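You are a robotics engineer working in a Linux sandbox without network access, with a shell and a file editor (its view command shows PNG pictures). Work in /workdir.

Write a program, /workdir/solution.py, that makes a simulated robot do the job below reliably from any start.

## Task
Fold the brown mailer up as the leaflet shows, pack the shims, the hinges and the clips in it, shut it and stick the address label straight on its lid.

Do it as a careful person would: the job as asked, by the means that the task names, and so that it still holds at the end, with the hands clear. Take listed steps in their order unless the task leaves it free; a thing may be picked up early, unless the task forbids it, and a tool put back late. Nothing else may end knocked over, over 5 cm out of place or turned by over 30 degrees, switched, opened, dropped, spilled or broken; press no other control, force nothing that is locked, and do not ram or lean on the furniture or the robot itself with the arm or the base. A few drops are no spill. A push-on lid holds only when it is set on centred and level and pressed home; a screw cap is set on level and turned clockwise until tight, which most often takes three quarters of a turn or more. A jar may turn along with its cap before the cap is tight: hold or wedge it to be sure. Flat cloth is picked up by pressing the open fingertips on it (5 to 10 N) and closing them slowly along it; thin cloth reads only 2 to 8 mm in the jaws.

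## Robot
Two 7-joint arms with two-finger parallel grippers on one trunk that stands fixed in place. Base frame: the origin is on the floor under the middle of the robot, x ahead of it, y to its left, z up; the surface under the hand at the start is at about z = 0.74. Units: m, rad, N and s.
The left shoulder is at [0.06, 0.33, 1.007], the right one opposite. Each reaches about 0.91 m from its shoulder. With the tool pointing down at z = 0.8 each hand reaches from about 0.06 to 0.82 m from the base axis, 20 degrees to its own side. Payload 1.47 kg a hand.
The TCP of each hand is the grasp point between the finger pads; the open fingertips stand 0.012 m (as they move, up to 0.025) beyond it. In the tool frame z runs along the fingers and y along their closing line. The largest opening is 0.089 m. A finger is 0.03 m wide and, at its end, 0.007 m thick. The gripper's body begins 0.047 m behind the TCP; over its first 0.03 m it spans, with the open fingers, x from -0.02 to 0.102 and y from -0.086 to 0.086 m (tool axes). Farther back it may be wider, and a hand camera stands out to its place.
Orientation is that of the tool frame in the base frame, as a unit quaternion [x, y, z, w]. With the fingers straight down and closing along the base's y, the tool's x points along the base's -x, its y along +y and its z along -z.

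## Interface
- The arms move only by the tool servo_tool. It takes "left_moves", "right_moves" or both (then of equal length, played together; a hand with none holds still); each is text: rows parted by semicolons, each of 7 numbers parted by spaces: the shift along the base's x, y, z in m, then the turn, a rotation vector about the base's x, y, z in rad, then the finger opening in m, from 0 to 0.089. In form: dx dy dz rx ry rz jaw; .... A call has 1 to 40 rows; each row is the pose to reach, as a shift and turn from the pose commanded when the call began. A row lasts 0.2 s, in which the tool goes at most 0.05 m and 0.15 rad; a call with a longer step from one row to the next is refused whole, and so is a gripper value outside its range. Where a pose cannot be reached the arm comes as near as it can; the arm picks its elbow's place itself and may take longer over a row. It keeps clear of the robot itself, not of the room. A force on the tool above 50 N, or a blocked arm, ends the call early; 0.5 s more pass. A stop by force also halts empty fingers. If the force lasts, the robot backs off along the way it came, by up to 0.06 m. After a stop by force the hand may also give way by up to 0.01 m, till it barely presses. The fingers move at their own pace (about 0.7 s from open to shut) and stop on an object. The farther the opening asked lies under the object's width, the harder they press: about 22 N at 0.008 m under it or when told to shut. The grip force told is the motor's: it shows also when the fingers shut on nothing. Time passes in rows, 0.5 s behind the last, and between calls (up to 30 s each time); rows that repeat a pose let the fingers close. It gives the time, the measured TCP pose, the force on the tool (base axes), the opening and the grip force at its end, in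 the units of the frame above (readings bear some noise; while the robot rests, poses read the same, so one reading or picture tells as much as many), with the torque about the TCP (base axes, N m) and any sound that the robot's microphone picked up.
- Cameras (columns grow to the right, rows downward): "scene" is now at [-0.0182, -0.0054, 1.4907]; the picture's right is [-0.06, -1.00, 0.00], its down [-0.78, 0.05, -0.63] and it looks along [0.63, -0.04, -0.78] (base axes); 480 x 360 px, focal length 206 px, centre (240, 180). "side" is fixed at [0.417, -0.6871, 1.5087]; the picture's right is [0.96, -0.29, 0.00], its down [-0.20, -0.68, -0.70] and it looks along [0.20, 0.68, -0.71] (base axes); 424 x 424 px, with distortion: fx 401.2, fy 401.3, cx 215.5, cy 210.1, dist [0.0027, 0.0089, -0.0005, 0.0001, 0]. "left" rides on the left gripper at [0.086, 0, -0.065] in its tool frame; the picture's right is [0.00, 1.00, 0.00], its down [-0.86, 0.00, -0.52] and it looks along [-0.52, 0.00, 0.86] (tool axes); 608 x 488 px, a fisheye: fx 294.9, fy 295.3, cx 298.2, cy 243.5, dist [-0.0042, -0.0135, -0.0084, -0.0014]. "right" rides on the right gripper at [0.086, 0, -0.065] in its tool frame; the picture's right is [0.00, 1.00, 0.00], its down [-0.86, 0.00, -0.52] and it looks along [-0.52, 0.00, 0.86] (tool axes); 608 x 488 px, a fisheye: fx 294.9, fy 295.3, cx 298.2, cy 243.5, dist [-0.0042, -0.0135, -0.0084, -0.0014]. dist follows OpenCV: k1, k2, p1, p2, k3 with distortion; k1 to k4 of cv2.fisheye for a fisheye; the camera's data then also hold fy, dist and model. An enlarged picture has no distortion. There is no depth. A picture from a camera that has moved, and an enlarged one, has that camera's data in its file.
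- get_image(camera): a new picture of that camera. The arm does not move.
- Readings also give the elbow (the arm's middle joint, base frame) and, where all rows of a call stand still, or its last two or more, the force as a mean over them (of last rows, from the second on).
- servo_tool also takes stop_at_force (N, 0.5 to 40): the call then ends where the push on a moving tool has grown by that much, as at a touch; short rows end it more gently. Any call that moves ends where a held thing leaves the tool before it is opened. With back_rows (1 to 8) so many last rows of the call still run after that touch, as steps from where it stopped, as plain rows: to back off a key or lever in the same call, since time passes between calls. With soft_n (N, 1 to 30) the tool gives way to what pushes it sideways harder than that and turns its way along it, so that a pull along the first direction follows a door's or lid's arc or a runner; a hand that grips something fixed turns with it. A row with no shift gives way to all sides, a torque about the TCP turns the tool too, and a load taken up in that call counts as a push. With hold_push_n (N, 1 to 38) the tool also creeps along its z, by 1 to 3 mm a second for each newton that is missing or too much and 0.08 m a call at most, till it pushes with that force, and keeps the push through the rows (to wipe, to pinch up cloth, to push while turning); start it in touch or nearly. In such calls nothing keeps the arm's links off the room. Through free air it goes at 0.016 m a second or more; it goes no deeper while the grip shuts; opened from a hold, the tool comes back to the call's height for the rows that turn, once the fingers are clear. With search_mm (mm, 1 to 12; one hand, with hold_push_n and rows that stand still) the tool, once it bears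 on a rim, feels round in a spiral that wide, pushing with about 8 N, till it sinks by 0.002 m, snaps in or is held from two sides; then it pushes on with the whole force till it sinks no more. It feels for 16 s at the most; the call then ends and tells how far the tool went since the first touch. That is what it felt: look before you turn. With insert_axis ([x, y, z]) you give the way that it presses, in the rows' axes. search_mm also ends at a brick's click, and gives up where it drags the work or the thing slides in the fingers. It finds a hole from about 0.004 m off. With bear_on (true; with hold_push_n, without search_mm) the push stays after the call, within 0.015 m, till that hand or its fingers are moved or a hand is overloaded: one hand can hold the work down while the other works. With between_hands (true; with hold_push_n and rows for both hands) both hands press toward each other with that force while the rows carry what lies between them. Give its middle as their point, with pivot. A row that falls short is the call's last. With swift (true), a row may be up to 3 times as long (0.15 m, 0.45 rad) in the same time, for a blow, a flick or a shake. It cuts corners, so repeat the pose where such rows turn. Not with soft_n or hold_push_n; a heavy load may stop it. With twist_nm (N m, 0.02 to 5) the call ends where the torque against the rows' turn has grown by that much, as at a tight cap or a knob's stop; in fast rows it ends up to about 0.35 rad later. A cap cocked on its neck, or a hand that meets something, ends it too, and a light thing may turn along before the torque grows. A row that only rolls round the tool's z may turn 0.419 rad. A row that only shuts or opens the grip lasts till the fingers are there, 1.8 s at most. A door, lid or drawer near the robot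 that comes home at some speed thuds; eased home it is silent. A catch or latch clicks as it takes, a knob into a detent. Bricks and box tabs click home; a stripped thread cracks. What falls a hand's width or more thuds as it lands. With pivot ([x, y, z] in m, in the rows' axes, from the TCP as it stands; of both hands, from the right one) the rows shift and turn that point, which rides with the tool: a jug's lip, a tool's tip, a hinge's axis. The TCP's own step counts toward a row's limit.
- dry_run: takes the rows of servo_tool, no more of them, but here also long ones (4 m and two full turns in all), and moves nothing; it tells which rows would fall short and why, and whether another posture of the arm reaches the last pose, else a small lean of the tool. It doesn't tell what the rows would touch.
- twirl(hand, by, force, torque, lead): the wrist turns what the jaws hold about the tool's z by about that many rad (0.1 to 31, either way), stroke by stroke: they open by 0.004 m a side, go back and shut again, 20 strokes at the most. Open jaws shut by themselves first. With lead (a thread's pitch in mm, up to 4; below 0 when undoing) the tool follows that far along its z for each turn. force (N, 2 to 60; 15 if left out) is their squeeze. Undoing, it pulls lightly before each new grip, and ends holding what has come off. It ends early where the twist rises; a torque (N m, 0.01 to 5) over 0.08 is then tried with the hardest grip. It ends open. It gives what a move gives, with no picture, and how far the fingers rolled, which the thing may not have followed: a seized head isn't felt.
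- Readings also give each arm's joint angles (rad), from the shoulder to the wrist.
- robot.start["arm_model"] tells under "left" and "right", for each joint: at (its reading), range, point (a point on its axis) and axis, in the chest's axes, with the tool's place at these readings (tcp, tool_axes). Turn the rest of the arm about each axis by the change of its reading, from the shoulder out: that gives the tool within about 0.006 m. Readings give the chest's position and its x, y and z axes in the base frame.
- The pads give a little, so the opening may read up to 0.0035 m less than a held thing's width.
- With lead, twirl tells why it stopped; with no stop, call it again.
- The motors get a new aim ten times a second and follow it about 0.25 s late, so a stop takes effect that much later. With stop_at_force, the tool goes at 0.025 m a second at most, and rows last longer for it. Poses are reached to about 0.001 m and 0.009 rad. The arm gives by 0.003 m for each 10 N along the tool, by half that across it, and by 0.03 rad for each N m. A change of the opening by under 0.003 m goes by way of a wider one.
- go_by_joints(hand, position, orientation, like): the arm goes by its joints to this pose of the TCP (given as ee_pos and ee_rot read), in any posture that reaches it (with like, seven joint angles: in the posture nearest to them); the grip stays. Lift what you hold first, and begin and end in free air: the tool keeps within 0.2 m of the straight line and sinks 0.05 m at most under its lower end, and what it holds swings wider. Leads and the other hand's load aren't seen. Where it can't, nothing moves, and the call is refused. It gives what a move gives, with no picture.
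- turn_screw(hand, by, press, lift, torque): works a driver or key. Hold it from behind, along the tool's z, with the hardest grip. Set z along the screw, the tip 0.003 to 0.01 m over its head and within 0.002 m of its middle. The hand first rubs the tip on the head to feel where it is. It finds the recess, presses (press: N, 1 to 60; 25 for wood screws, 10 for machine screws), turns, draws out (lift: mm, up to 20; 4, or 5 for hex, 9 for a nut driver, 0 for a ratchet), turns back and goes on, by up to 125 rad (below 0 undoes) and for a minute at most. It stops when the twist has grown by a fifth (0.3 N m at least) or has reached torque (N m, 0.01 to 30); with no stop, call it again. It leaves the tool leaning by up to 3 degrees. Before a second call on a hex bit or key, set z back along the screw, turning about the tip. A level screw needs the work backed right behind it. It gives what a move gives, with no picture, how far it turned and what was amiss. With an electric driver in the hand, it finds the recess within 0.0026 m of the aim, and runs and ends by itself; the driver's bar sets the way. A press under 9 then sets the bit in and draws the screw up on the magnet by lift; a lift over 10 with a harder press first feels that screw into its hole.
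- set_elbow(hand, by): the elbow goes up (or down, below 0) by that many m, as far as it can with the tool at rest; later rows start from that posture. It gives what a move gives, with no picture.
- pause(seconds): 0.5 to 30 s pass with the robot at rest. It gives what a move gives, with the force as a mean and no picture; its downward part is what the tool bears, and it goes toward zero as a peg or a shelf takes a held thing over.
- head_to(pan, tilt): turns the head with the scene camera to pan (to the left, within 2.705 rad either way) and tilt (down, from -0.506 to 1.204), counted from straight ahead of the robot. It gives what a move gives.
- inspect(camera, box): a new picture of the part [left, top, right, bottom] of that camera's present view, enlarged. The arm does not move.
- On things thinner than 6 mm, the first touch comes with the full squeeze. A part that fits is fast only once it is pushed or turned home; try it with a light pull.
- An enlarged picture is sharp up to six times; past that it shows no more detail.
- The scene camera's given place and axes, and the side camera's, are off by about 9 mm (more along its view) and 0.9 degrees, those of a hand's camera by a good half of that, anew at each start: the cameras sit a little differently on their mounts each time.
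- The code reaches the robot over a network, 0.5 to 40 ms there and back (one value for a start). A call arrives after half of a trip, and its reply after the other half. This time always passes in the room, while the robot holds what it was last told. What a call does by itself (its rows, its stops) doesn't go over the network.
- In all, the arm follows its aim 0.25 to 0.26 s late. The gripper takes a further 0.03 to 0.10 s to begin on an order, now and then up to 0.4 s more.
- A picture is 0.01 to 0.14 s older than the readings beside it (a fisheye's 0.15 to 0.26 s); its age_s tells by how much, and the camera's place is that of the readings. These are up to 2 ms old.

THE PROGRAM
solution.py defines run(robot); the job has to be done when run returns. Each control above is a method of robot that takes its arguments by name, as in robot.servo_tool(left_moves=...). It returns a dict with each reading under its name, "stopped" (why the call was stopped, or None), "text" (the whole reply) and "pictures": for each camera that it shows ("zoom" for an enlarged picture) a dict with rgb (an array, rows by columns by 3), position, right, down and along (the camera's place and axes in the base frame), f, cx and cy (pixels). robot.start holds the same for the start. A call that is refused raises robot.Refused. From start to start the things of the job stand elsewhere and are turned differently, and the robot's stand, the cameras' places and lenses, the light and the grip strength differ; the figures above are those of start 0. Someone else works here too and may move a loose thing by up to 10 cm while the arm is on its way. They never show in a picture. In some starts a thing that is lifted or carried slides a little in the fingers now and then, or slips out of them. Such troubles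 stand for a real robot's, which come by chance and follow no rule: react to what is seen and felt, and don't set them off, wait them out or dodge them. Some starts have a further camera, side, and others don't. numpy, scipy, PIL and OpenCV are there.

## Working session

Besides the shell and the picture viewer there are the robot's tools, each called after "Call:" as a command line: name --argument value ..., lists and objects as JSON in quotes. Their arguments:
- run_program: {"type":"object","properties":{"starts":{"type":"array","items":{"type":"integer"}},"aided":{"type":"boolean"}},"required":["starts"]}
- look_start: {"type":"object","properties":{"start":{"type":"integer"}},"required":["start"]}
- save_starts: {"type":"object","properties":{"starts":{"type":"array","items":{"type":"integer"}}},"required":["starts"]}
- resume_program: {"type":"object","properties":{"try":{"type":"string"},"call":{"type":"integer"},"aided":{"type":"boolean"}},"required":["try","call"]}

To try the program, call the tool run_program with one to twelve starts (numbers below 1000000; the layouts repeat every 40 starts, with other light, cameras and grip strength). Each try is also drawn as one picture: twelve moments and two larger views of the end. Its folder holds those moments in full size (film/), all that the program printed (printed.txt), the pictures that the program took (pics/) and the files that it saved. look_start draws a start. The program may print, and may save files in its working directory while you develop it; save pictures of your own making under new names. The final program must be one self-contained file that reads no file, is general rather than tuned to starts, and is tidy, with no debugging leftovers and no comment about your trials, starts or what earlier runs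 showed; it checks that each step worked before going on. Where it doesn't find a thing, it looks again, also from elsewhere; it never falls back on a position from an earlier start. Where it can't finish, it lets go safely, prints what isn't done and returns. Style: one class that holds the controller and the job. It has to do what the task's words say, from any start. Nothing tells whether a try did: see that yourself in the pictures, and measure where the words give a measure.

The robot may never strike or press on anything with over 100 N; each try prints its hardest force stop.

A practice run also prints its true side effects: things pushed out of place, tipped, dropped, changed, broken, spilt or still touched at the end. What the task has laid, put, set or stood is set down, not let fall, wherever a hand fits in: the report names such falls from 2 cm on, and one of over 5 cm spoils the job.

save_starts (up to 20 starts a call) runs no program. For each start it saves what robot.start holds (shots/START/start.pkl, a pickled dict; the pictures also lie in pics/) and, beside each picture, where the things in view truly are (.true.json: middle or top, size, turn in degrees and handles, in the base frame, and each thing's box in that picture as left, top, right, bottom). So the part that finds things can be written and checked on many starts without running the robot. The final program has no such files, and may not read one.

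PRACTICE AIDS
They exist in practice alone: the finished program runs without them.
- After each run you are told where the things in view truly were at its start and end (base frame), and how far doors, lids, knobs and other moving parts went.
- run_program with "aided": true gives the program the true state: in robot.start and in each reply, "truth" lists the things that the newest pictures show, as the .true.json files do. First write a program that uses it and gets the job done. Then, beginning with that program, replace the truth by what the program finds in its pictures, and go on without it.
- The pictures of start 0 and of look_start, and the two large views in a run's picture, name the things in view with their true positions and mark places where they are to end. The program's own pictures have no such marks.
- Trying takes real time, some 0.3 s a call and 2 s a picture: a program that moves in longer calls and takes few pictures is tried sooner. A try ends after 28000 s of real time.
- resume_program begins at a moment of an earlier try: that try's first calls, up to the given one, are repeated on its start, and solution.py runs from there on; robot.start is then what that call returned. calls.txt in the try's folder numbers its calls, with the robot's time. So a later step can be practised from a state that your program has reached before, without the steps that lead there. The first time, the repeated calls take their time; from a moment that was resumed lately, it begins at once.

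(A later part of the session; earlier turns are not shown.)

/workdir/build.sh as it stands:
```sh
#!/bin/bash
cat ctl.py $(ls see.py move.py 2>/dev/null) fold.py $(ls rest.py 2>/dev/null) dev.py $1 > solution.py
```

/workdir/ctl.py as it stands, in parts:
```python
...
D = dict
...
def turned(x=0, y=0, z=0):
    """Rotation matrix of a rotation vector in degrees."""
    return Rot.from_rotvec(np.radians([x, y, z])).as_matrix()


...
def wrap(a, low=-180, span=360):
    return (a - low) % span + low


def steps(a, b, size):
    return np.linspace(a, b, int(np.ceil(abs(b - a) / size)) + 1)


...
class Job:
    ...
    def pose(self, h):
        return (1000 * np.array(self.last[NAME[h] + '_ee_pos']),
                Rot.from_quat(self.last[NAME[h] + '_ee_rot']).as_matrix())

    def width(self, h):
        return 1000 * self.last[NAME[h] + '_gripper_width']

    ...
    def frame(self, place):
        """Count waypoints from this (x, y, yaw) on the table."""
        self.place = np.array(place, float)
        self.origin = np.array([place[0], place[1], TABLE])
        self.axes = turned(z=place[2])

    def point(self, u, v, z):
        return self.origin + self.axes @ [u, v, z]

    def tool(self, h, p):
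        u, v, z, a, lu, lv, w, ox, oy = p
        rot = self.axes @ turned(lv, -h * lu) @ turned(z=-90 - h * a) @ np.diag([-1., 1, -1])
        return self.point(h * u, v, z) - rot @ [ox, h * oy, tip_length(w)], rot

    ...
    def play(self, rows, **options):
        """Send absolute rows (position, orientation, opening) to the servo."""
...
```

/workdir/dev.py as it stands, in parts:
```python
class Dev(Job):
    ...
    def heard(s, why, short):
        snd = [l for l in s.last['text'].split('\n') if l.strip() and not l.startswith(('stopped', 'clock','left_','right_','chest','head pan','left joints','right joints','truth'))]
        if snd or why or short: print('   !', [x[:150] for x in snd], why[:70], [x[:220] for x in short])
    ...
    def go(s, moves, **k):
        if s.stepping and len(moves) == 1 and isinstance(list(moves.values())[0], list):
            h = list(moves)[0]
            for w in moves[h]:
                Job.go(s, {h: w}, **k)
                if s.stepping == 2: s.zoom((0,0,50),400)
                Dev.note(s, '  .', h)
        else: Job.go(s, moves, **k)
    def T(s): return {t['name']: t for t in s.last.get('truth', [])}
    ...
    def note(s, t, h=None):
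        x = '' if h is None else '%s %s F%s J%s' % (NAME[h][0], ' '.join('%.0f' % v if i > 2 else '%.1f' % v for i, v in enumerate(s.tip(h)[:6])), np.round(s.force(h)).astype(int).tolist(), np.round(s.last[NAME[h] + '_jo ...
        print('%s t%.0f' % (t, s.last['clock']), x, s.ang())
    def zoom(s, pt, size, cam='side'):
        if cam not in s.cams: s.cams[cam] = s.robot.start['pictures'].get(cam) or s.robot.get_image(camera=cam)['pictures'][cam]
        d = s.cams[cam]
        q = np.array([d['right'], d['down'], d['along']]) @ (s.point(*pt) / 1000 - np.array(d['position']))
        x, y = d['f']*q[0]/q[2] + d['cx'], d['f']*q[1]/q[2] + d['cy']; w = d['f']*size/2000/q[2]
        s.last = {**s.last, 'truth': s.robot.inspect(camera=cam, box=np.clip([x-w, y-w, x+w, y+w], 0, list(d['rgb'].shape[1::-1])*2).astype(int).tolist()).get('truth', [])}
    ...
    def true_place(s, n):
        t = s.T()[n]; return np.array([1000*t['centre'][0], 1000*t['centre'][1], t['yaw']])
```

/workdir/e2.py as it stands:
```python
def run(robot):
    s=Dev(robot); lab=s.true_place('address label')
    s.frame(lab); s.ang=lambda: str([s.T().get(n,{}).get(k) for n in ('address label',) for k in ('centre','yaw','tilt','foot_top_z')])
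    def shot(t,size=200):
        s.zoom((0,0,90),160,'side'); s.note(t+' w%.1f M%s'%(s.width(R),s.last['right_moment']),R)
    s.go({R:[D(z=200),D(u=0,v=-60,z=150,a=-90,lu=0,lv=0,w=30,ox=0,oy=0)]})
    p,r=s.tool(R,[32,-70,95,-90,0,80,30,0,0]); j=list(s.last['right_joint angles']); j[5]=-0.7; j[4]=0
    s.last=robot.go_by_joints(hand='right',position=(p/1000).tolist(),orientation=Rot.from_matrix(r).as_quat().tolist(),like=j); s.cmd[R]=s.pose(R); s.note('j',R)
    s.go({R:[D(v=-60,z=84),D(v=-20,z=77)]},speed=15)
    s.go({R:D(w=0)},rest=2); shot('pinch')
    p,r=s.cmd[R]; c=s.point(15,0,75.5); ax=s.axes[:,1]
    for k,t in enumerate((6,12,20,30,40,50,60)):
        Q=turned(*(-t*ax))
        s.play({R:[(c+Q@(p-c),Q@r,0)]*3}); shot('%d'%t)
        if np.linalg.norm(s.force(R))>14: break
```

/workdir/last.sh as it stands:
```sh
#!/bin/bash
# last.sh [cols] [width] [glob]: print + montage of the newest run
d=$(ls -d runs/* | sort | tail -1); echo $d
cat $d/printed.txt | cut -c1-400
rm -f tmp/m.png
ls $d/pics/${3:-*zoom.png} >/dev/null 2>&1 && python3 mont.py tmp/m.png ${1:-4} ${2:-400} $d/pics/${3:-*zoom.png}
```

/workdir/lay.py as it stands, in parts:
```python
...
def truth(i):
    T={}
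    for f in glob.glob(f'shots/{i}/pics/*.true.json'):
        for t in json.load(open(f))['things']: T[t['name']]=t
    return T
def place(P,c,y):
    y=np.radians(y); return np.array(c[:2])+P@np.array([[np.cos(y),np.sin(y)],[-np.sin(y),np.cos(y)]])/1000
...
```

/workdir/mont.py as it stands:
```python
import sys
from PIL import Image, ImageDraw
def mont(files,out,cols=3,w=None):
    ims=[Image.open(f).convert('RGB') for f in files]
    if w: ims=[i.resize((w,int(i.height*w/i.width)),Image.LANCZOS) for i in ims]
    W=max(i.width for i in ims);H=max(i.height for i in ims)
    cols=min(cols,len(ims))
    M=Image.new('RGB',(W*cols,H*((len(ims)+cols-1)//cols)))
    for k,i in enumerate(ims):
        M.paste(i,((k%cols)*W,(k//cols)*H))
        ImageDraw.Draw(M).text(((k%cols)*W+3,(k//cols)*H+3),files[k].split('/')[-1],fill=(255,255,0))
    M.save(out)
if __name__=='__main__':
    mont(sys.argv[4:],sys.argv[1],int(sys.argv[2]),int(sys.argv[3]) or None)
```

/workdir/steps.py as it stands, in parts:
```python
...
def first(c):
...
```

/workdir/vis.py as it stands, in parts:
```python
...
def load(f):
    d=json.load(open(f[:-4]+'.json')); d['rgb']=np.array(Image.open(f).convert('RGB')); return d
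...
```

Call:
resume_program --try "069_start0" --call 195 --aided true

```text
start 0: the program ran to its end; ended at 376 s after 17 calls; force stops 1, the hardest at 50 N; side effects: parcel label is still touched; picture: runs/070_start0/film.png
truly, at the start (base frame, m): brown mailer middle [0.518, -0.03, 0.741], turned -86.0 degrees; shims middle [0.638, 0.327, 0.748], turned 102.0 degrees; brown mailer inside top [0.522, -0.029, 0.743], turned -86.0 degrees; hinges middle [0.754, 0.154, 0.748], turned -61.0 degrees; clips middle [0.505, 0.257, 0.748], turned -161.0 degrees; address label middle [0.646, -0.402, 0.815], turned -117.0 degrees; brown mailer left inner wall middle [0.501, 0.182, 0.741], turned to 0.0 degrees (shut 90.0, open 0.0); brown mailer left wall top middle [0.504, 0.144, 0.741], turned to 0.0 degrees (shut 90.0, open 0.0); brown mailer left outer wall middle [0.507, 0.104, 0.741], turned to -0.0 degrees (shut 90.0, open 0.0); brown mailer left front ear middle [0.419, 0.083, 0.741], turned to -0.0 degrees (shut 90.0, open 0.0); brown mailer right front ear middle [0.437, -0.156, 0.741], turned to -0.0 degrees (shut 90.0, open 0.0); brown mailer left back ear middle [0.598, 0.096, 0.741], turned to 0.0 degrees (shut 90.0, open 0.0); brown mailer right outer wall middle [0.528, -0.164, 0.741], turned to -0.0 degrees (shut 90.0, open 0.0); brown mailer right wall top middle [0.531, -0.203, 0.741], turned to 0.0 degrees (shut 90.0, open 0.0); brown mailer front wall middle [0.427, -0.037, 0.741], turned to 0.0 degrees (shut 90.0, open 0.0); brown mailer right inner wall middle [0.534, -0.242, 0.741], turned to 0.0 degrees (shut 90.0, open 0.0)
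truly, at the end (base frame, m): brown mailer middle [0.499, 0.028, 0.741], turned -95.0 degrees; brown mailer inside top [0.503, 0.028, 0.743], turned -95.0 degrees; address label middle [0.649, -0.402, 0.823], turned -117.0 degrees; label feeder middle [0.689, -0.424, 0.777], turned -117.0 degrees; brown mailer left wall top middle [0.508, 0.123, 0.814], turned to 82.3 degrees (shut 90.0, open 0.0); brown mailer left front ear middle [0.475, 0.126, 0.778], turned to 89.5 degrees (shut 90.0, open 0.0); brown mailer left outer wall middle [0.508, 0.126, 0.778], turned to 89.6 degrees (shut 90.0, open 0.0); brown mailer left inner wall middle [0.507, 0.119, 0.779], turned to 97.1 degrees (shut 90.0, open 0.0); brown mailer left lid wing middle [0.512, 0.115, 0.785], turned to 89.2 degrees (shut 90.0, open 0.0); brown mailer front wall middle [0.441, 0.034, 0.777], turned to 85.9 degrees (shut 90.0, open 0.0); brown mailer tuck flap middle [0.448, 0.033, 0.776], turned to 85.4 degrees (shut 90.0, open 0.0); brown mailer lid middle [0.502, 0.028, 0.811], turned to 93.9 degrees (shut 90.0, open 0.0); brown mailer right wall top middle [0.49, -0.067, 0.813], turned to 91.5 degrees (shut 90.0, open 0.0); brown mailer right outer wall middle [0.489, -0.07, 0.778], turned to 89.6 degrees (shut 90.0, open 0.0); brown mailer back wall middle [0.555, 0.023, 0.778], turned to 88.6 degrees (shut 90.0, open 0.0); leaflet middle [0.961, -0.182, 0.873], turned -96.0 degrees
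truly, parts that move: brown mailer left inner wall turns from 90 (shut) to 0 (open) degrees: 0 at the start, 0 to 97.1 on the way, 97.1 at the end; brown mailer left wall top turns from 90 (shut) to 0 (open) degrees: 0 at the start, 0 to 82.3 on the way, 82.3 at the end; brown mailer left outer wall turns from 90 (shut) to 0 (open) degrees: -0 at the start, -0 to 89.6 on the way, 89.6 at the end; brown mailer left front ear turns from 90 (shut) to 0 (open) degrees: -0 at the start, -0 to 89.5 on the way, 89.5 at the end; brown mailer right front ear turns from 90 (shut) to 0 (open) degrees: -0 at the start, -0 to 89.5 on the way, 89.5 at the end; brown mailer left back ear turns from 90 (shut) to 0 (open) degrees: 0 at the start, 0 to 0 on the way, 0 at the end; brown mailer right outer wall turns from 90 (shut) to 0 (open) degrees: -0 at the start, -0 to 89.6 on the way, 89.6 at the end; brown mailer right wall top turns from 90 (shut) to 0 (open) degrees: 0 at the start, 0 to 91.5 on the way, 91.5 at the end
j t366 r 8.0 -0.8 63.4 -80 11 50 F[3, -1, 1] J[0.7, -0.3, -1.2] [[0.646, -0.402, 0.804], -117.0, 0, [0.793, 0.816]]
   ! ['stops so far: 1, the hardest at 50 N'] stopped in row 3 (right hand): the held thing left the tool; the comma []
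   ! ['stops so far: 1, the hardest at 50 N']  []
   ! ['stops so far: 1, the hardest at 50 N']  []
pinch w2.1 M[-0.24, 0.01, 0.38] t370 r 9.3 -20.8 82.6 -81 11 50 F[-1, -8, 10] J[0.7, -0.2, -1.2] [[0.648, -0.402, 0.823], -117.0, 0, [0.815, 0.83]]
   ! ['stops so far: 1, the hardest at 50 N']  []
6 w0.3 M[-0.1, -0.11, 0.15] t371 r 9.3 -20.4 82.5 -83 16 50 F[0, -6, 11] J[0.7, -0.1, -1.2] [[0.649, -0.402, 0.822], -117.0, 0, [0.815, 0.83]]
   ! ['stops so far: 1, the hardest at 50 N']  []
12 w1.4 M[0.14, -0.28, -0.31] t372 r 9.7 -19.9 82.4 -85 20 51 F[-1, -5, 11] J[0.7, -0.0, -1.1] [[0.649, -0.402, 0.823], -117.0, 0, [0.815, 0.831]]
   ! ['stops so far: 1, the hardest at 50 N']  []
20 w4.4 M[0.35, -0.4, -0.14] t373 r 10.4 -19.5 82.7 -89 26 52 F[-1, -5, 12] J[0.7, 0.1, -1.1] [[0.649, -0.402, 0.823], -117.0, 0, [0.815, 0.831]]
   ! ['stops so far: 1, the hardest at 50 N']  []
30 w8.6 M[0.34, -0.45, -0.08] t374 r 11.0 -19.3 82.3 -93 33 54 F[1, -5, 12] J[0.7, 0.2, -1.1] [[0.649, -0.402, 0.823], -117.0, 0, [0.815, 0.831]]
   ! ['stops so far: 1, the hardest at 50 N']  []
40 w12.1 M[0.36, -0.55, 0.05] t376 r 11.6 -19.4 82.3 -98 39 56 F[1, -5, 13] J[0.6, 0.4, -1.1] [[0.649, -0.402, 0.823], -117.0, 0, [0.815, 0.831]]
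```

```bash
cd /workdir && ./last.sh 4 400 >/dev/null
```

```text
(no output)
```

View /workdir/tmp/m.png

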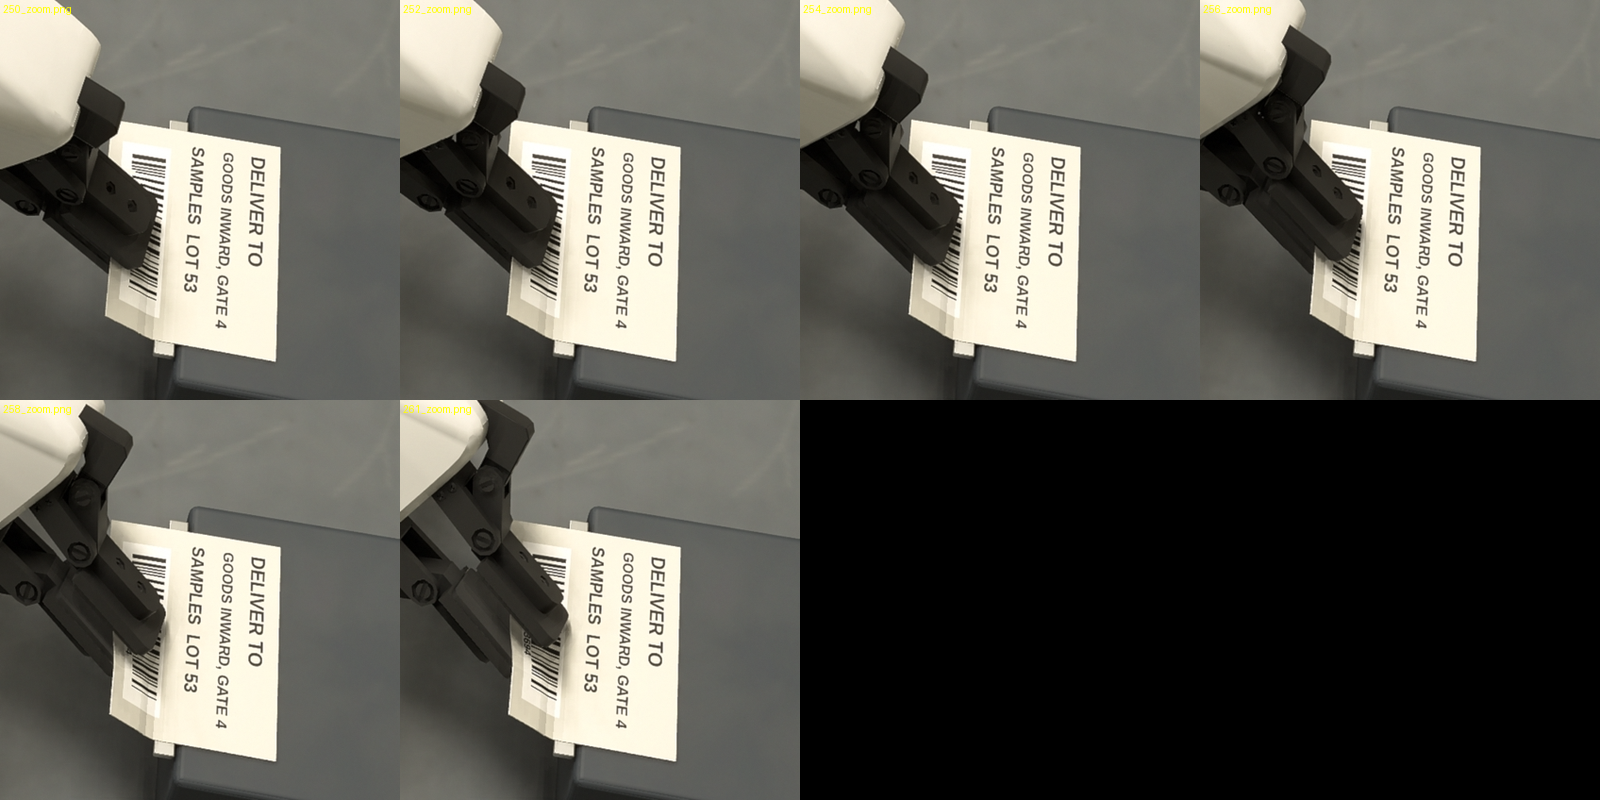

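```bash
cd /workdir
python3 - <<'EOF'
s=open('e2.py').read()
s=s.replace("D(z=200),D(u=0,v=-60,z=150,","D(z=220),D(u=0,v=-60,z=220,").replace("[32,-70,95,-90,0,80,30,0,0]","[32,-70,220,-90,0,80,30,0,0]")
open('e2.py','w').write(s)
s=open('dev.py').read()
s=s.replace("('stopped', 'clock'","('stop', 'clock'")
open('dev.py','w').write(s)
EOF
./build.sh e2.py
```

```text
(no output)
```

Call:
resume_program --try "069_start0" --call 195 --aided true

```text
start 0: the program ran to its end; ended at 380 s after 20 calls; force stops 0; side effects: parcel label is still touched; picture: runs/071_start0/film.png
truly, at the start (base frame, m): brown mailer middle [0.518, -0.03, 0.741], turned -86.0 degrees; shims middle [0.638, 0.327, 0.748], turned 102.0 degrees; brown mailer inside top [0.522, -0.029, 0.743], turned -86.0 degrees; hinges middle [0.754, 0.154, 0.748], turned -61.0 degrees; clips middle [0.505, 0.257, 0.748], turned -161.0 degrees; address label middle [0.646, -0.402, 0.815], turned -117.0 degrees; brown mailer left inner wall middle [0.501, 0.182, 0.741], turned to 0.0 degrees (shut 90.0, open 0.0); brown mailer left wall top middle [0.504, 0.144, 0.741], turned to 0.0 degrees (shut 90.0, open 0.0); brown mailer left outer wall middle [0.507, 0.104, 0.741], turned to -0.0 degrees (shut 90.0, open 0.0); brown mailer left front ear middle [0.419, 0.083, 0.741], turned to -0.0 degrees (shut 90.0, open 0.0); brown mailer right front ear middle [0.437, -0.156, 0.741], turned to -0.0 degrees (shut 90.0, open 0.0); brown mailer left back ear middle [0.598, 0.096, 0.741], turned to 0.0 degrees (shut 90.0, open 0.0); brown mailer right outer wall middle [0.528, -0.164, 0.741], turned to -0.0 degrees (shut 90.0, open 0.0); brown mailer right wall top middle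 [0.531, -0.203, 0.741], turned to 0.0 degrees (shut 90.0, open 0.0); brown mailer front wall middle [0.427, -0.037, 0.741], turned to 0.0 degrees (shut 90.0, open 0.0); brown mailer right inner wall middle [0.534, -0.242, 0.741], turned to 0.0 degrees (shut 90.0, open 0.0)
truly, at the end (base frame, m): brown mailer middle [0.499, 0.028, 0.741], turned -95.0 degrees; brown mailer inside top [0.503, 0.028, 0.743], turned -95.0 degrees; address label middle [0.648, -0.391, 0.829], turned -109.0 degrees; label feeder middle [0.689, -0.424, 0.777], turned -117.0 degrees; brown mailer left wall top middle [0.508, 0.123, 0.814], turned to 82.3 degrees (shut 90.0, open 0.0); brown mailer left front ear middle [0.475, 0.126, 0.778], turned to 89.5 degrees (shut 90.0, open 0.0); brown mailer left outer wall middle [0.508, 0.126, 0.778], turned to 89.6 degrees (shut 90.0, open 0.0); brown mailer left inner wall middle [0.507, 0.119, 0.779], turned to 97.1 degrees (shut 90.0, open 0.0); brown mailer left lid wing middle [0.512, 0.115, 0.785], turned to 89.2 degrees (shut 90.0, open 0.0); brown mailer front wall middle [0.441, 0.034, 0.777], turned to 85.9 degrees (shut 90.0, open 0.0); brown mailer tuck flap middle [0.448, 0.033, 0.776], turned to 85.4 degrees (shut 90.0, open 0.0); brown mailer lid middle [0.502, 0.028, 0.811], turned to 93.9 degrees (shut 90.0, open 0.0); brown mailer right wall top middle [0.49, -0.067, 0.813], turned to 91.5 degrees (shut 90.0, open 0.0); brown mailer right outer wall middle [0.489, -0.07, 0.778], turned to 89.6 degrees (shut 90.0, open 0.0); brown mailer back wall middle [0.555, 0.023, 0.778], turned to 88.6 degrees (shut 90.0, open 0.0); leaflet middle [0.961, -0.182, 0.873], turned -96.0 degrees
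truly, parts that move: brown mailer left inner wall turns from 90 (shut) to 0 (open) degrees: 0 at the start, 0 to 97.1 on the way, 97.1 at the end; brown mailer left wall top turns from 90 (shut) to 0 (open) degrees: 0 at the start, 0 to 82.3 on the way, 82.3 at the end; brown mailer left outer wall turns from 90 (shut) to 0 (open) degrees: -0 at the start, -0 to 89.6 on the way, 89.6 at the end; brown mailer left front ear turns from 90 (shut) to 0 (open) degrees: -0 at the start, -0 to 89.5 on the way, 89.5 at the end; brown mailer right front ear turns from 90 (shut) to 0 (open) degrees: -0 at the start, -0 to 89.5 on the way, 89.5 at the end; brown mailer left back ear turns from 90 (shut) to 0 (open) degrees: 0 at the start, 0 to 0 on the way, 0 at the end; brown mailer right outer wall turns from 90 (shut) to 0 (open) degrees: -0 at the start, -0 to 89.6 on the way, 89.6 at the end; brown mailer right wall top turns from 90 (shut) to 0 (open) degrees: 0 at the start, 0 to 91.5 on the way, 91.5 at the end
j t367 r 32.1 -70.5 220.1 -90 -0 80 F[0, 0, 1] J[-0.5, -0.9, 0.4] [[0.646, -0.402, 0.815], -117.0, 0, [0.815, 0.816]]
pinch w0.0 M[0.0, 0.0, 0.2] t372 r 32.0 -19.2 76.9 -90 0 80 F[0, -2, 0] J[0.2, -0.8, 0.2] [[0.647, -0.402, 0.817], -117.0, 0, [0.815, 0.82]]
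6 w0.0 M[0.0, -0.02, 0.0] t373 r 31.9 -19.1 78.8 -95 2 80 F[1, 0, 0] J[0.2, -0.7, 0.1] [[0.647, -0.402, 0.819], -117.0, 0, [0.815, 0.823]]
12 w0.0 M[-0.01, 0.0, 0.08] t374 r 30.9 -20.1 80.2 -100 3 80 F[0, 0, 1] J[0.2, -0.7, 0.0] [[0.646, -0.4, 0.819], -116.0, 4, [0.813, 0.825]]
20 w0.0 M[0.05, 0.02, 0.01] t375 r 30.1 -19.8 83.0 -107 5 80 F[0, -3, 0] J[0.1, -0.7, -0.0] [[0.647, -0.4, 0.822], -116.0, 1, [0.814, 0.83]]
30 w0.0 M[0.01, 0.03, -0.01] t376 r 28.5 -19.7 85.6 -115 7 81 F[-1, -3, 0] J[0.0, -0.6, -0.1] [[0.648, -0.399, 0.824], -116.0, 1, [0.814, 0.834]]
40 w0.0 M[-0.09, -0.09, -0.06] t378 r 27.3 -18.8 87.7 -124 10 82 F[1, 0, 1] J[-0.0, -0.5, -0.2] [[0.649, -0.398, 0.826], -115.0, 2, [0.814, 0.838]]
50 w0.0 M[-0.04, -0.04, 0.02] t379 r 24.3 -19.5 89.8 -133 11 83 F[0, 0, 2] J[-0.1, -0.5, -0.3] [[0.647, -0.393, 0.827], -109.0, 6, [0.811, 0.843]]
60 w0.0 M[-0.02, -0.25, -0.04] t380 r 21.9 -20.0 91.2 -142 12 85 F[-2, 0, 1] J[-0.2, -0.4, -0.4] [[0.648, -0.391, 0.829], -109.0, 6, [0.811, 0.846]]
```

```bash
cd /workdir && ./last.sh 4 320 >/dev/null
```

```text
(no output)
```

View /workdir/tmp/m.png

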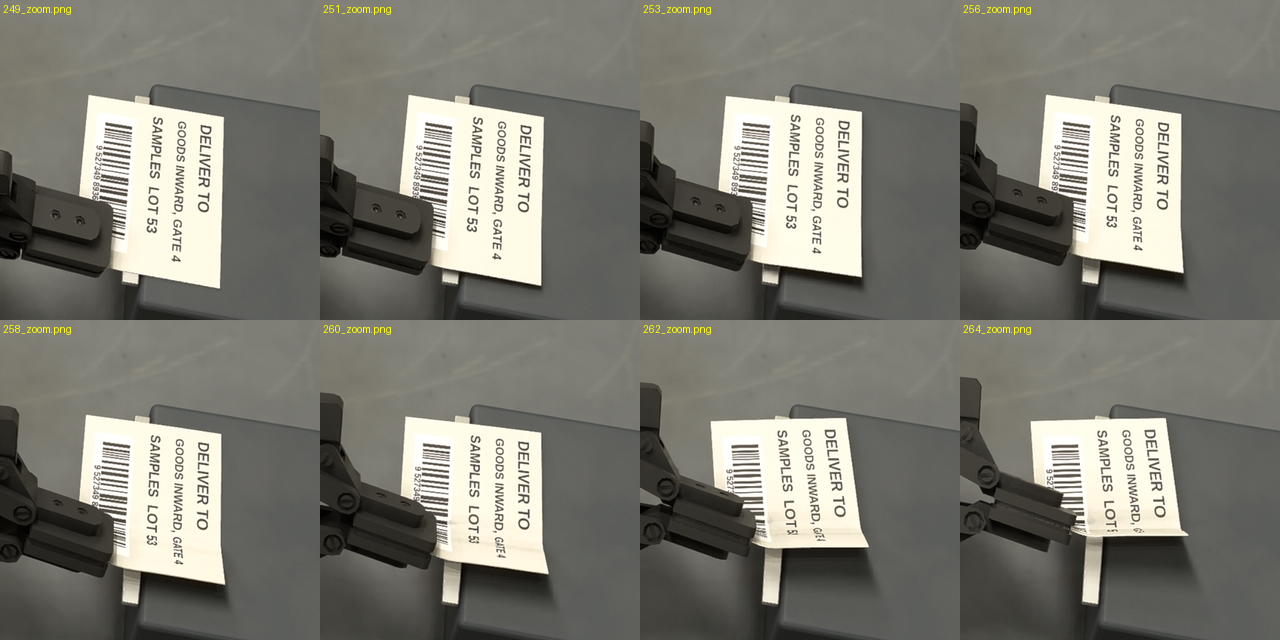

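```bash
cd /workdir
cat > e2.py <<'EOF'
def run(robot):
    s=Dev(robot); lab=s.true_place('address label'); box=s.true_place('brown mailer')
    s.frame(lab)
    def ang():
        t=s.T().get('address label')
        return '' if not t else str(np.round(s.axes.T@(1000*np.array(t['centre'])-s.origin)).tolist())+' y%.0f t%s %s'%(wrap(t['yaw']-s.place[2]),t['tilt'],np.round(1000*np.array(t['foot_top_z'])-740).tolist())
    s.ang=ang
    def shot(t,z=90,size=200,h=R):
        s.zoom((10,0,z),size,'side'); s.note(t+' w%.1f'%(s.width(R)),h)
    s.go({R:[D(z=220),D(u=0,v=-60,z=220,a=-90,lu=0,lv=0,w=30,ox=0,oy=0)]})
    p,r=s.tool(R,[32,-70,220,-90,0,75,30,0,0]); j=list(s.last['right_joint angles']); j[5]=-0.7; j[4]=0
    s.last=robot.go_by_joints(hand='right',position=(p/1000).tolist(),orientation=Rot.from_matrix(r).as_quat().tolist(),like=j); s.cmd[R]=s.pose(R)
    s.go({R:[D(v=-60,z=88),D(v=-20,z=77.7)]},speed=15)
    s.go({R:D(w=0)},rest=2); shot('pinch')
    s.go({R:D(dz=5)},speed=2); s.note('5',R)
    s.go({R:D(dz=10)},speed=2); s.note('15',R)
    s.go({R:D(dz=40)},speed=10); shot('55',120)
    s.frame(box)
    s.go({R:[D(z=140),D(u=52,v=-20,z=140,a=-90,lu=0,lv=75)]}); shot('over',120,260)
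    s.go({R:D(z=100)},speed=10); shot('100',90,260)
    s.go({R:D(z=86)},speed=5); shot('86',90,260)
    s.go({L:[D(u=100,v=10,z=170,a=0,lu=-25,lv=0,w=0,ox=0,oy=0),D(u=12,v=3,z=100)]})
    s.go({L:D(z=69)},speed=4); shot('tack',90,260,L)
    s.go({R:D(w=10)},rest=2); shot('open',90,260)
    s.go({R:D(dv=-30,dz=6)},speed=4); shot('out',90,260)
    s.go({L:[D(z=100),D(u=120,z=150)],R:D(v=-90,z=130)}); shot('off',90,260)
EOF
./build.sh e2.py
```

```text
(no output)
```

Call:
resume_program --try "069_start0" --call 195 --aided true

```text
start 0: the program ran to its end; ended at 391 s after 25 calls; force stops 0; side effects: none; picture: runs/072_start0/film.png
truly, at the start (base frame, m): brown mailer middle [0.518, -0.03, 0.741], turned -86.0 degrees; shims middle [0.638, 0.327, 0.748], turned 102.0 degrees; brown mailer inside top [0.522, -0.029, 0.743], turned -86.0 degrees; hinges middle [0.754, 0.154, 0.748], turned -61.0 degrees; clips middle [0.505, 0.257, 0.748], turned -161.0 degrees; address label middle [0.646, -0.402, 0.815], turned -117.0 degrees; brown mailer left inner wall middle [0.501, 0.182, 0.741], turned to 0.0 degrees (shut 90.0, open 0.0); brown mailer left wall top middle [0.504, 0.144, 0.741], turned to 0.0 degrees (shut 90.0, open 0.0); brown mailer left outer wall middle [0.507, 0.104, 0.741], turned to -0.0 degrees (shut 90.0, open 0.0); brown mailer left front ear middle [0.419, 0.083, 0.741], turned to -0.0 degrees (shut 90.0, open 0.0); brown mailer right front ear middle [0.437, -0.156, 0.741], turned to -0.0 degrees (shut 90.0, open 0.0); brown mailer left back ear middle [0.598, 0.096, 0.741], turned to 0.0 degrees (shut 90.0, open 0.0); brown mailer right outer wall middle [0.528, -0.164, 0.741], turned to -0.0 degrees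 (shut 90.0, open 0.0); brown mailer right wall top middle [0.531, -0.203, 0.741], turned to 0.0 degrees (shut 90.0, open 0.0); brown mailer front wall middle [0.427, -0.037, 0.741], turned to 0.0 degrees (shut 90.0, open 0.0); brown mailer right inner wall middle [0.534, -0.242, 0.741], turned to 0.0 degrees (shut 90.0, open 0.0)
truly, at the end (base frame, m): brown mailer middle [0.499, 0.028, 0.741], turned -95.0 degrees; brown mailer inside top [0.503, 0.028, 0.743], turned -95.0 degrees; address label middle [0.498, 0.006, 0.813], turned -96.0 degrees; brown mailer left wall top middle [0.508, 0.123, 0.814], turned to 82.3 degrees (shut 90.0, open 0.0); brown mailer front wall middle [0.441, 0.034, 0.777], turned to 85.9 degrees (shut 90.0, open 0.0); brown mailer tuck flap middle [0.448, 0.033, 0.776], turned to 84.5 degrees (shut 90.0, open 0.0); brown mailer right front ear middle [0.457, -0.064, 0.778], turned to 89.5 degrees (shut 90.0, open 0.0); brown mailer right wall top middle [0.49, -0.067, 0.813], turned to 91.5 degrees (shut 90.0, open 0.0); brown mailer left lid wing middle [0.513, 0.114, 0.784], turned to 89.2 degrees (shut 90.0, open 0.0); brown mailer left outer wall middle [0.508, 0.126, 0.778], turned to 89.6 degrees (shut 90.0, open 0.0); brown mailer left inner wall middle [0.507, 0.119, 0.779], turned to 97.1 degrees (shut 90.0, open 0.0); brown mailer left back ear middle [0.54, 0.12, 0.777], turned to 89.5 degrees (shut 90.0, open 0.0); brown mailer lid middle [0.503, 0.028, 0.811], turned to 94.7 degrees (shut 90.0, open 0.0); brown mailer left front ear middle [0.475, 0.126, 0.778], turned to 89.5 degrees (shut 90.0, open 0.0); brown mailer right lid wing middle [0.497, -0.06, 0.784], turned to 89.2 degrees (shut 90.0, open 0.0); brown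 mailer right inner wall middle [0.49, -0.063, 0.778], turned to 87.9 degrees (shut 90.0, open 0.0)
truly, parts that move: brown mailer left inner wall turns from 90 (shut) to 0 (open) degrees: 0 at the start, 0 to 97.1 on the way, 97.1 at the end; brown mailer left wall top turns from 90 (shut) to 0 (open) degrees: 0 at the start, 0 to 82.3 on the way, 82.3 at the end; brown mailer left outer wall turns from 90 (shut) to 0 (open) degrees: -0 at the start, -0 to 89.6 on the way, 89.6 at the end; brown mailer left front ear turns from 90 (shut) to 0 (open) degrees: -0 at the start, -0 to 89.5 on the way, 89.5 at the end; brown mailer right front ear turns from 90 (shut) to 0 (open) degrees: -0 at the start, -0 to 89.5 on the way, 89.5 at the end; brown mailer left back ear turns from 90 (shut) to 0 (open) degrees: 0 at the start, 0 to 89.5 on the way, 89.5 at the end; brown mailer right outer wall turns from 90 (shut) to 0 (open) degrees: -0 at the start, -0 to 89.6 on the way, 89.6 at the end; brown mailer right wall top turns from 90 (shut) to 0 (open) degrees: 0 at the start, 0 to 91.5 on the way, 91.5 at the end
pinch w0.3 t371 r 32.2 -19.5 77.8 -90 0 75 F[1, -2, 1] J[0.6, -1.2, -1.2] [-0.0, 1.0, 78.0] y0 t0 [75.0, 82.0]
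5 t372 r 32.0 -19.5 78.3 -90 1 74 F[0, 1, -10] J[0.6, -1.2, -1.2] [-0.0, 1.0, 79.0] y0 t0 [75.0, 83.0]
15 t374 r 31.1 -17.5 87.9 -90 1 74 F[0, 5, -14] J[0.6, -1.1, -1.2] [-0.0, 3.0, 87.0] y-1 t5 [81.0, 93.0]
55 w0.5 t375 r 31.4 -19.9 132.3 -90 0 75 F[0, 1, 0] J[0.6, -1.1, -1.3] [0.0, -2.0, 121.0] y2 t24 [103.0, 139.0]
over w0.5 t378 r 52.4 -20.3 139.8 -90 0 75 F[0, 0, -1] J[1.4, -1.2, -1.8] [20.0, -3.0, 128.0] y3 t26 [108.0, 147.0]
100 w0.5 t379 r 52.6 -20.3 99.9 -90 0 75 F[0, 0, 0] J[1.3, -1.2, -1.7] [20.0, -2.0, 90.0] y2 t22 [74.0, 106.0]
86 w0.5 t380 r 52.4 -20.4 87.0 -90 0 75 F[0, 0, 0] J[1.3, -1.2, -1.6] [20.0, -0.0, 82.0] y0 t12 [74.0, 91.0]
tack w0.5 t386 l 10.7 3.7 74.7 -0 -25 0 F[2, -4, 12] J[-0.1, 0.5, 0.4] [21.0, 1.0, 81.0] y-1 t23 [71.0, 91.0]
open w9.5 t387 r 52.2 -19.8 87.2 -90 -0 75 F[1, 1, 1] J[1.3, -1.2, -1.6] [21.0, 1.0, 81.0] y-2 t22 [71.0, 91.0]
out w9.9 t389 r 52.6 -50.2 92.5 -90 -0 75 F[0, -1, 0] J[1.4, -1.3, -1.6] [22.0, 1.0, 73.0] y-1 t4 [71.0, 76.0]
off w9.9 t391 r 53.0 -89.8 130.3 -90 -0 75 F[0, -1, 0] J[1.5, -1.3, -1.7] [22.0, 1.0, 73.0] y-1 t2 [71.0, 75.0]
```

```bash
cd /workdir && ./last.sh 5 320 >/dev/null
```

```text
(no output)
```

View /workdir/tmp/m.png

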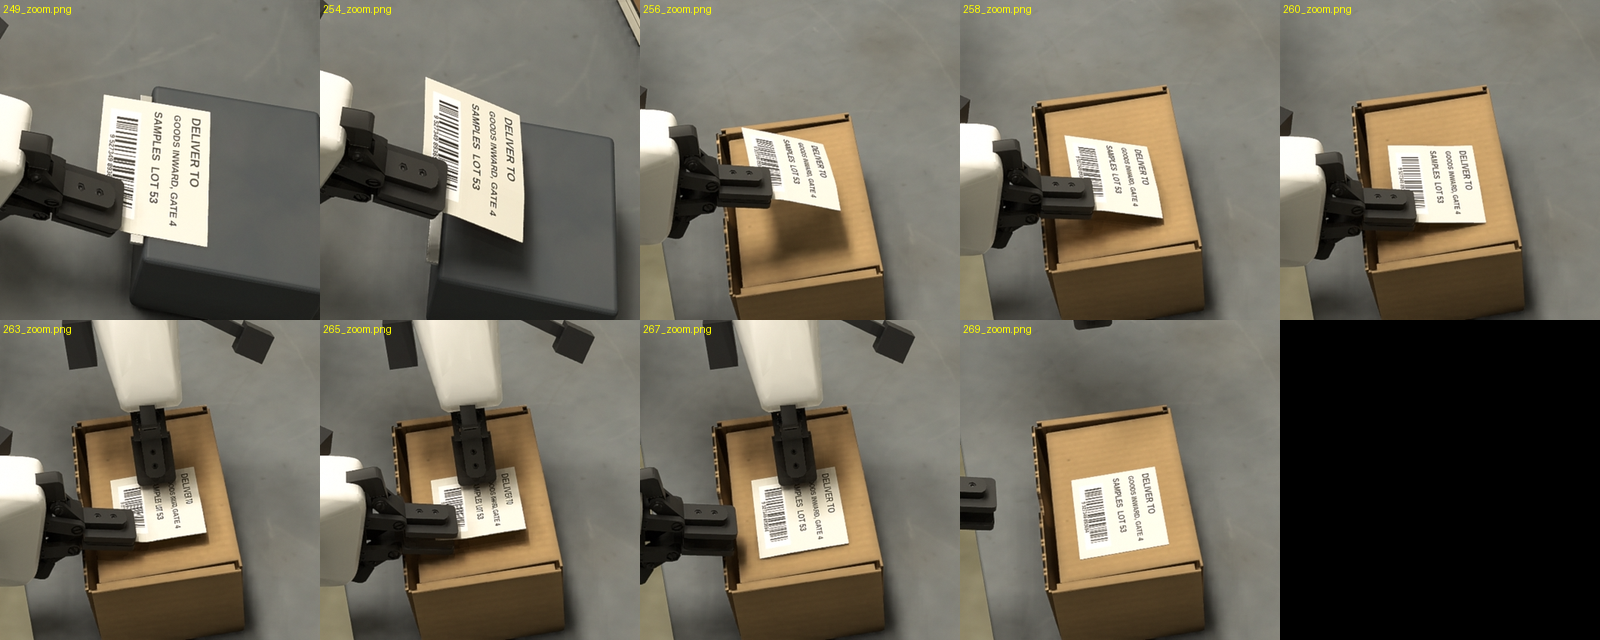

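```bash
cd /workdir
cat >> rest.py <<'EOF'
    # ------------------------------------------------------------ the label

    def take_label(self, place):
        """Pinch the overhanging corner and roll it up: the label peels from that end."""
        self.frame(place)
        self.go({R: [D(v=-60, z=88), D(u=32, v=-20, z=77.7)]}, speed=15)
        self.go({R: D(w=0)}, rest=2)
        (p, rot), hinge = self.cmd[R], self.point(15, 0, 75.5)
        rolls = [turned(*-t * self.axes[:, 1]) for t in steps(3, 24, 3)]
        self.play({R: [(hinge + roll @ (p - hinge), roll @ rot, 0) for roll in rolls]})
        self.note('rolled', R)
        self.go({R: D(dz=8)}, speed=2)
        self.note('lifted', R)
        self.go({R: D(z=140, a=-90, lu=0, lv=75)}, speed=15)

    def lay_label(self, box):
        self.frame(box)
        self.go({R: D(u=52, v=-20, z=140, a=-90, lu=0, lv=75)})
        self.go({R: [D(z=100), D(z=92), D(z=86)]}, speed=15)
        self.go({L: [D(u=100, v=10, z=170, a=0, lu=-25, lv=0, w=0, ox=0, oy=0), D(u=10, v=3, z=100)]})
        self.go({L: D(z=70)}, speed=4)
        self.go({R: D(w=10)}, rest=2)
        self.go({R: D(dv=-30, dz=6)}, speed=4)
        self.go({L: D(z=100), R: D(u=120, v=-110, z=160)})
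        self.go({L: D(a=-90, lu=0)})
        for v in (0, 23, -23):
            for u in (-10, 5, 20, 35, 50):
                z = 71.5 + 0.07 * v
                self.go({L: [D(u=-u, v=v, z=z + 8), D(z=z + 3), D(z=z - 5), {}, D(z=z + 8)]}, speed=15)

EOF
python3 - <<'EOF'
import lay,pickle,numpy as np,json,glob
for i in range(40):
    T=lay.truth(i); s=pickle.load(open(f'shots/{i}/start.pkl','rb'))
    l=T.get('address label',{}); m=T['brown mailer']
    print(i,[round(1000*x) for x in m['centre']],int(m['yaw']),'L',[round(1000*x) for x in l.get('centre',[])[:2]],int(l.get('yaw',0)),end=' | ' if i%2==0 else '\n')
print({tuple(np.round(pickle.load(open(f'shots/{i}/start.pkl','rb'))['chest position'],3)) for i in range(40)})
for f in ('runs/062_start0/pics/239_scene.json','runs/062_start0/pics/240_zoom.json'): print(open(f).read()[:420])
s=pickle.load(open('shots/0/start.pkl','rb')); print(s['pictures']['left'].keys(), s['pictures']['scene'].keys())
EOF
```

```text
0 [518, -30, 741] -86 L [646, -402] -117 | 1 [441, -175, 741] -66 L [498, -496] -91
2 [502, 4, 741] -99 L [549, -426] -71 | 3 [559, 29, 741] -80 L [493, -356] -121
4 [555, -30, 741] -60 L [690, -441] -97 | 5 [462, -40, 741] -90 L [569, -427] -93
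6 [554, -75, 741] -103 L [624, -383] -55 | 7 [465, 26, 741] -74 L [441, -369] -125
8 [492, -65, 741] -65 L [475, -381] -125 | 9 [520, -72, 741] -85 L [488, -428] -65
10 [524, -39, 741] -94 L [673, -361] -105 | 11 [560, 43, 741] -86 L [627, -329] -89
12 [557, -55, 741] -177 L [374, -389] -89 | 13 [459, -137, 741] -117 L [392, -488] -98
14 [478, -45, 741] -93 L [431, -406] -88 | 15 [483, -174, 741] -58 L [381, -502] -82
16 [540, -94, 741] 85 L [445, -421] -89 | 17 [572, 43, 741] -93 L [516, -319] -89
18 [423, 8, 741] -90 L [473, -404] -70 | 19 [471, -8, 741] -90 L [628, -415] -99
20 [506, -119, 741] -85 L [451, -438] -119 | 21 [524, -14, 741] -117 L [549, -431] -59
22 [667, -91, 741] 94 L [481, -375] -110 | 23 [429, 35, 741] -90 L [499, -362] -84
24 [579, -105, 741] -57 L [523, -455] -87 | 25 [469, -57, 741] -103 L [581, -380] -107
26 [551, -129, 741] -121 L [494, -514] -53 | 27 [466, -85, 741] -62 L [426, -426] -115
28 [542, 37, 741] -64 L [527, -366] -89 | 29 [442, -34, 741] -101 L [426, -371] -121
30 [504, 70, 741] -114 L [591, -350] -67 | 31 [504, 55, 741] -89 L [675, -265] -98
32 [468, -67, 741] -120 L [543, -395] -73 | 33 [598, -147, 741] -31 L [534, -422] -95
34 [472, 8, 741] -87 L [536, -357] -79 | 35 [453, -132, 741] -108 L [554, -652] -96
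36 [441, 20, 741] -103 L [592, -443] -118 | 37 [639, -150, 741] 111 L [505, -478] -93
38 [526, -40, 741] -42 L [501, -403] -89 | 39 [501, -113, 741] -60 L [442, -398] -60
{(np.float64(0.0), np.float64(-0.0), np.float64(1.007))}
{"position": [-0.0182, -0.0055, 1.4907], "right": [-0.0639, -0.998, -0.0001], "down": [-0.7767, 0.0498, -0.6279], "along": [0.6266, -0.0401, -0.7783], "f": 206.5, "cx": 240.0, "cy": 180.0, "age_s": 0.035}
{"position": [-0.0181, -0.0055, 1.4907], "right": [-0.064, -0.9979, 0.0], "down": [-0.7768, 0.0498, -0.6278], "along": [0.6265, -0.0402, -0.7784], "f": 929.4, "cx": 314.2, "cy": 139.5, "age_s": 0.041}
dict_keys(['position', 'right', 'down', 'along', 'f', 'cx', 'cy', 'fy', 'dist', 'model', 'age_s', 'rgb']) dict_keys(['position', 'right', 'down', 'along', 'f', 'cx', 'cy', 'age_s', 'rgb'])
```

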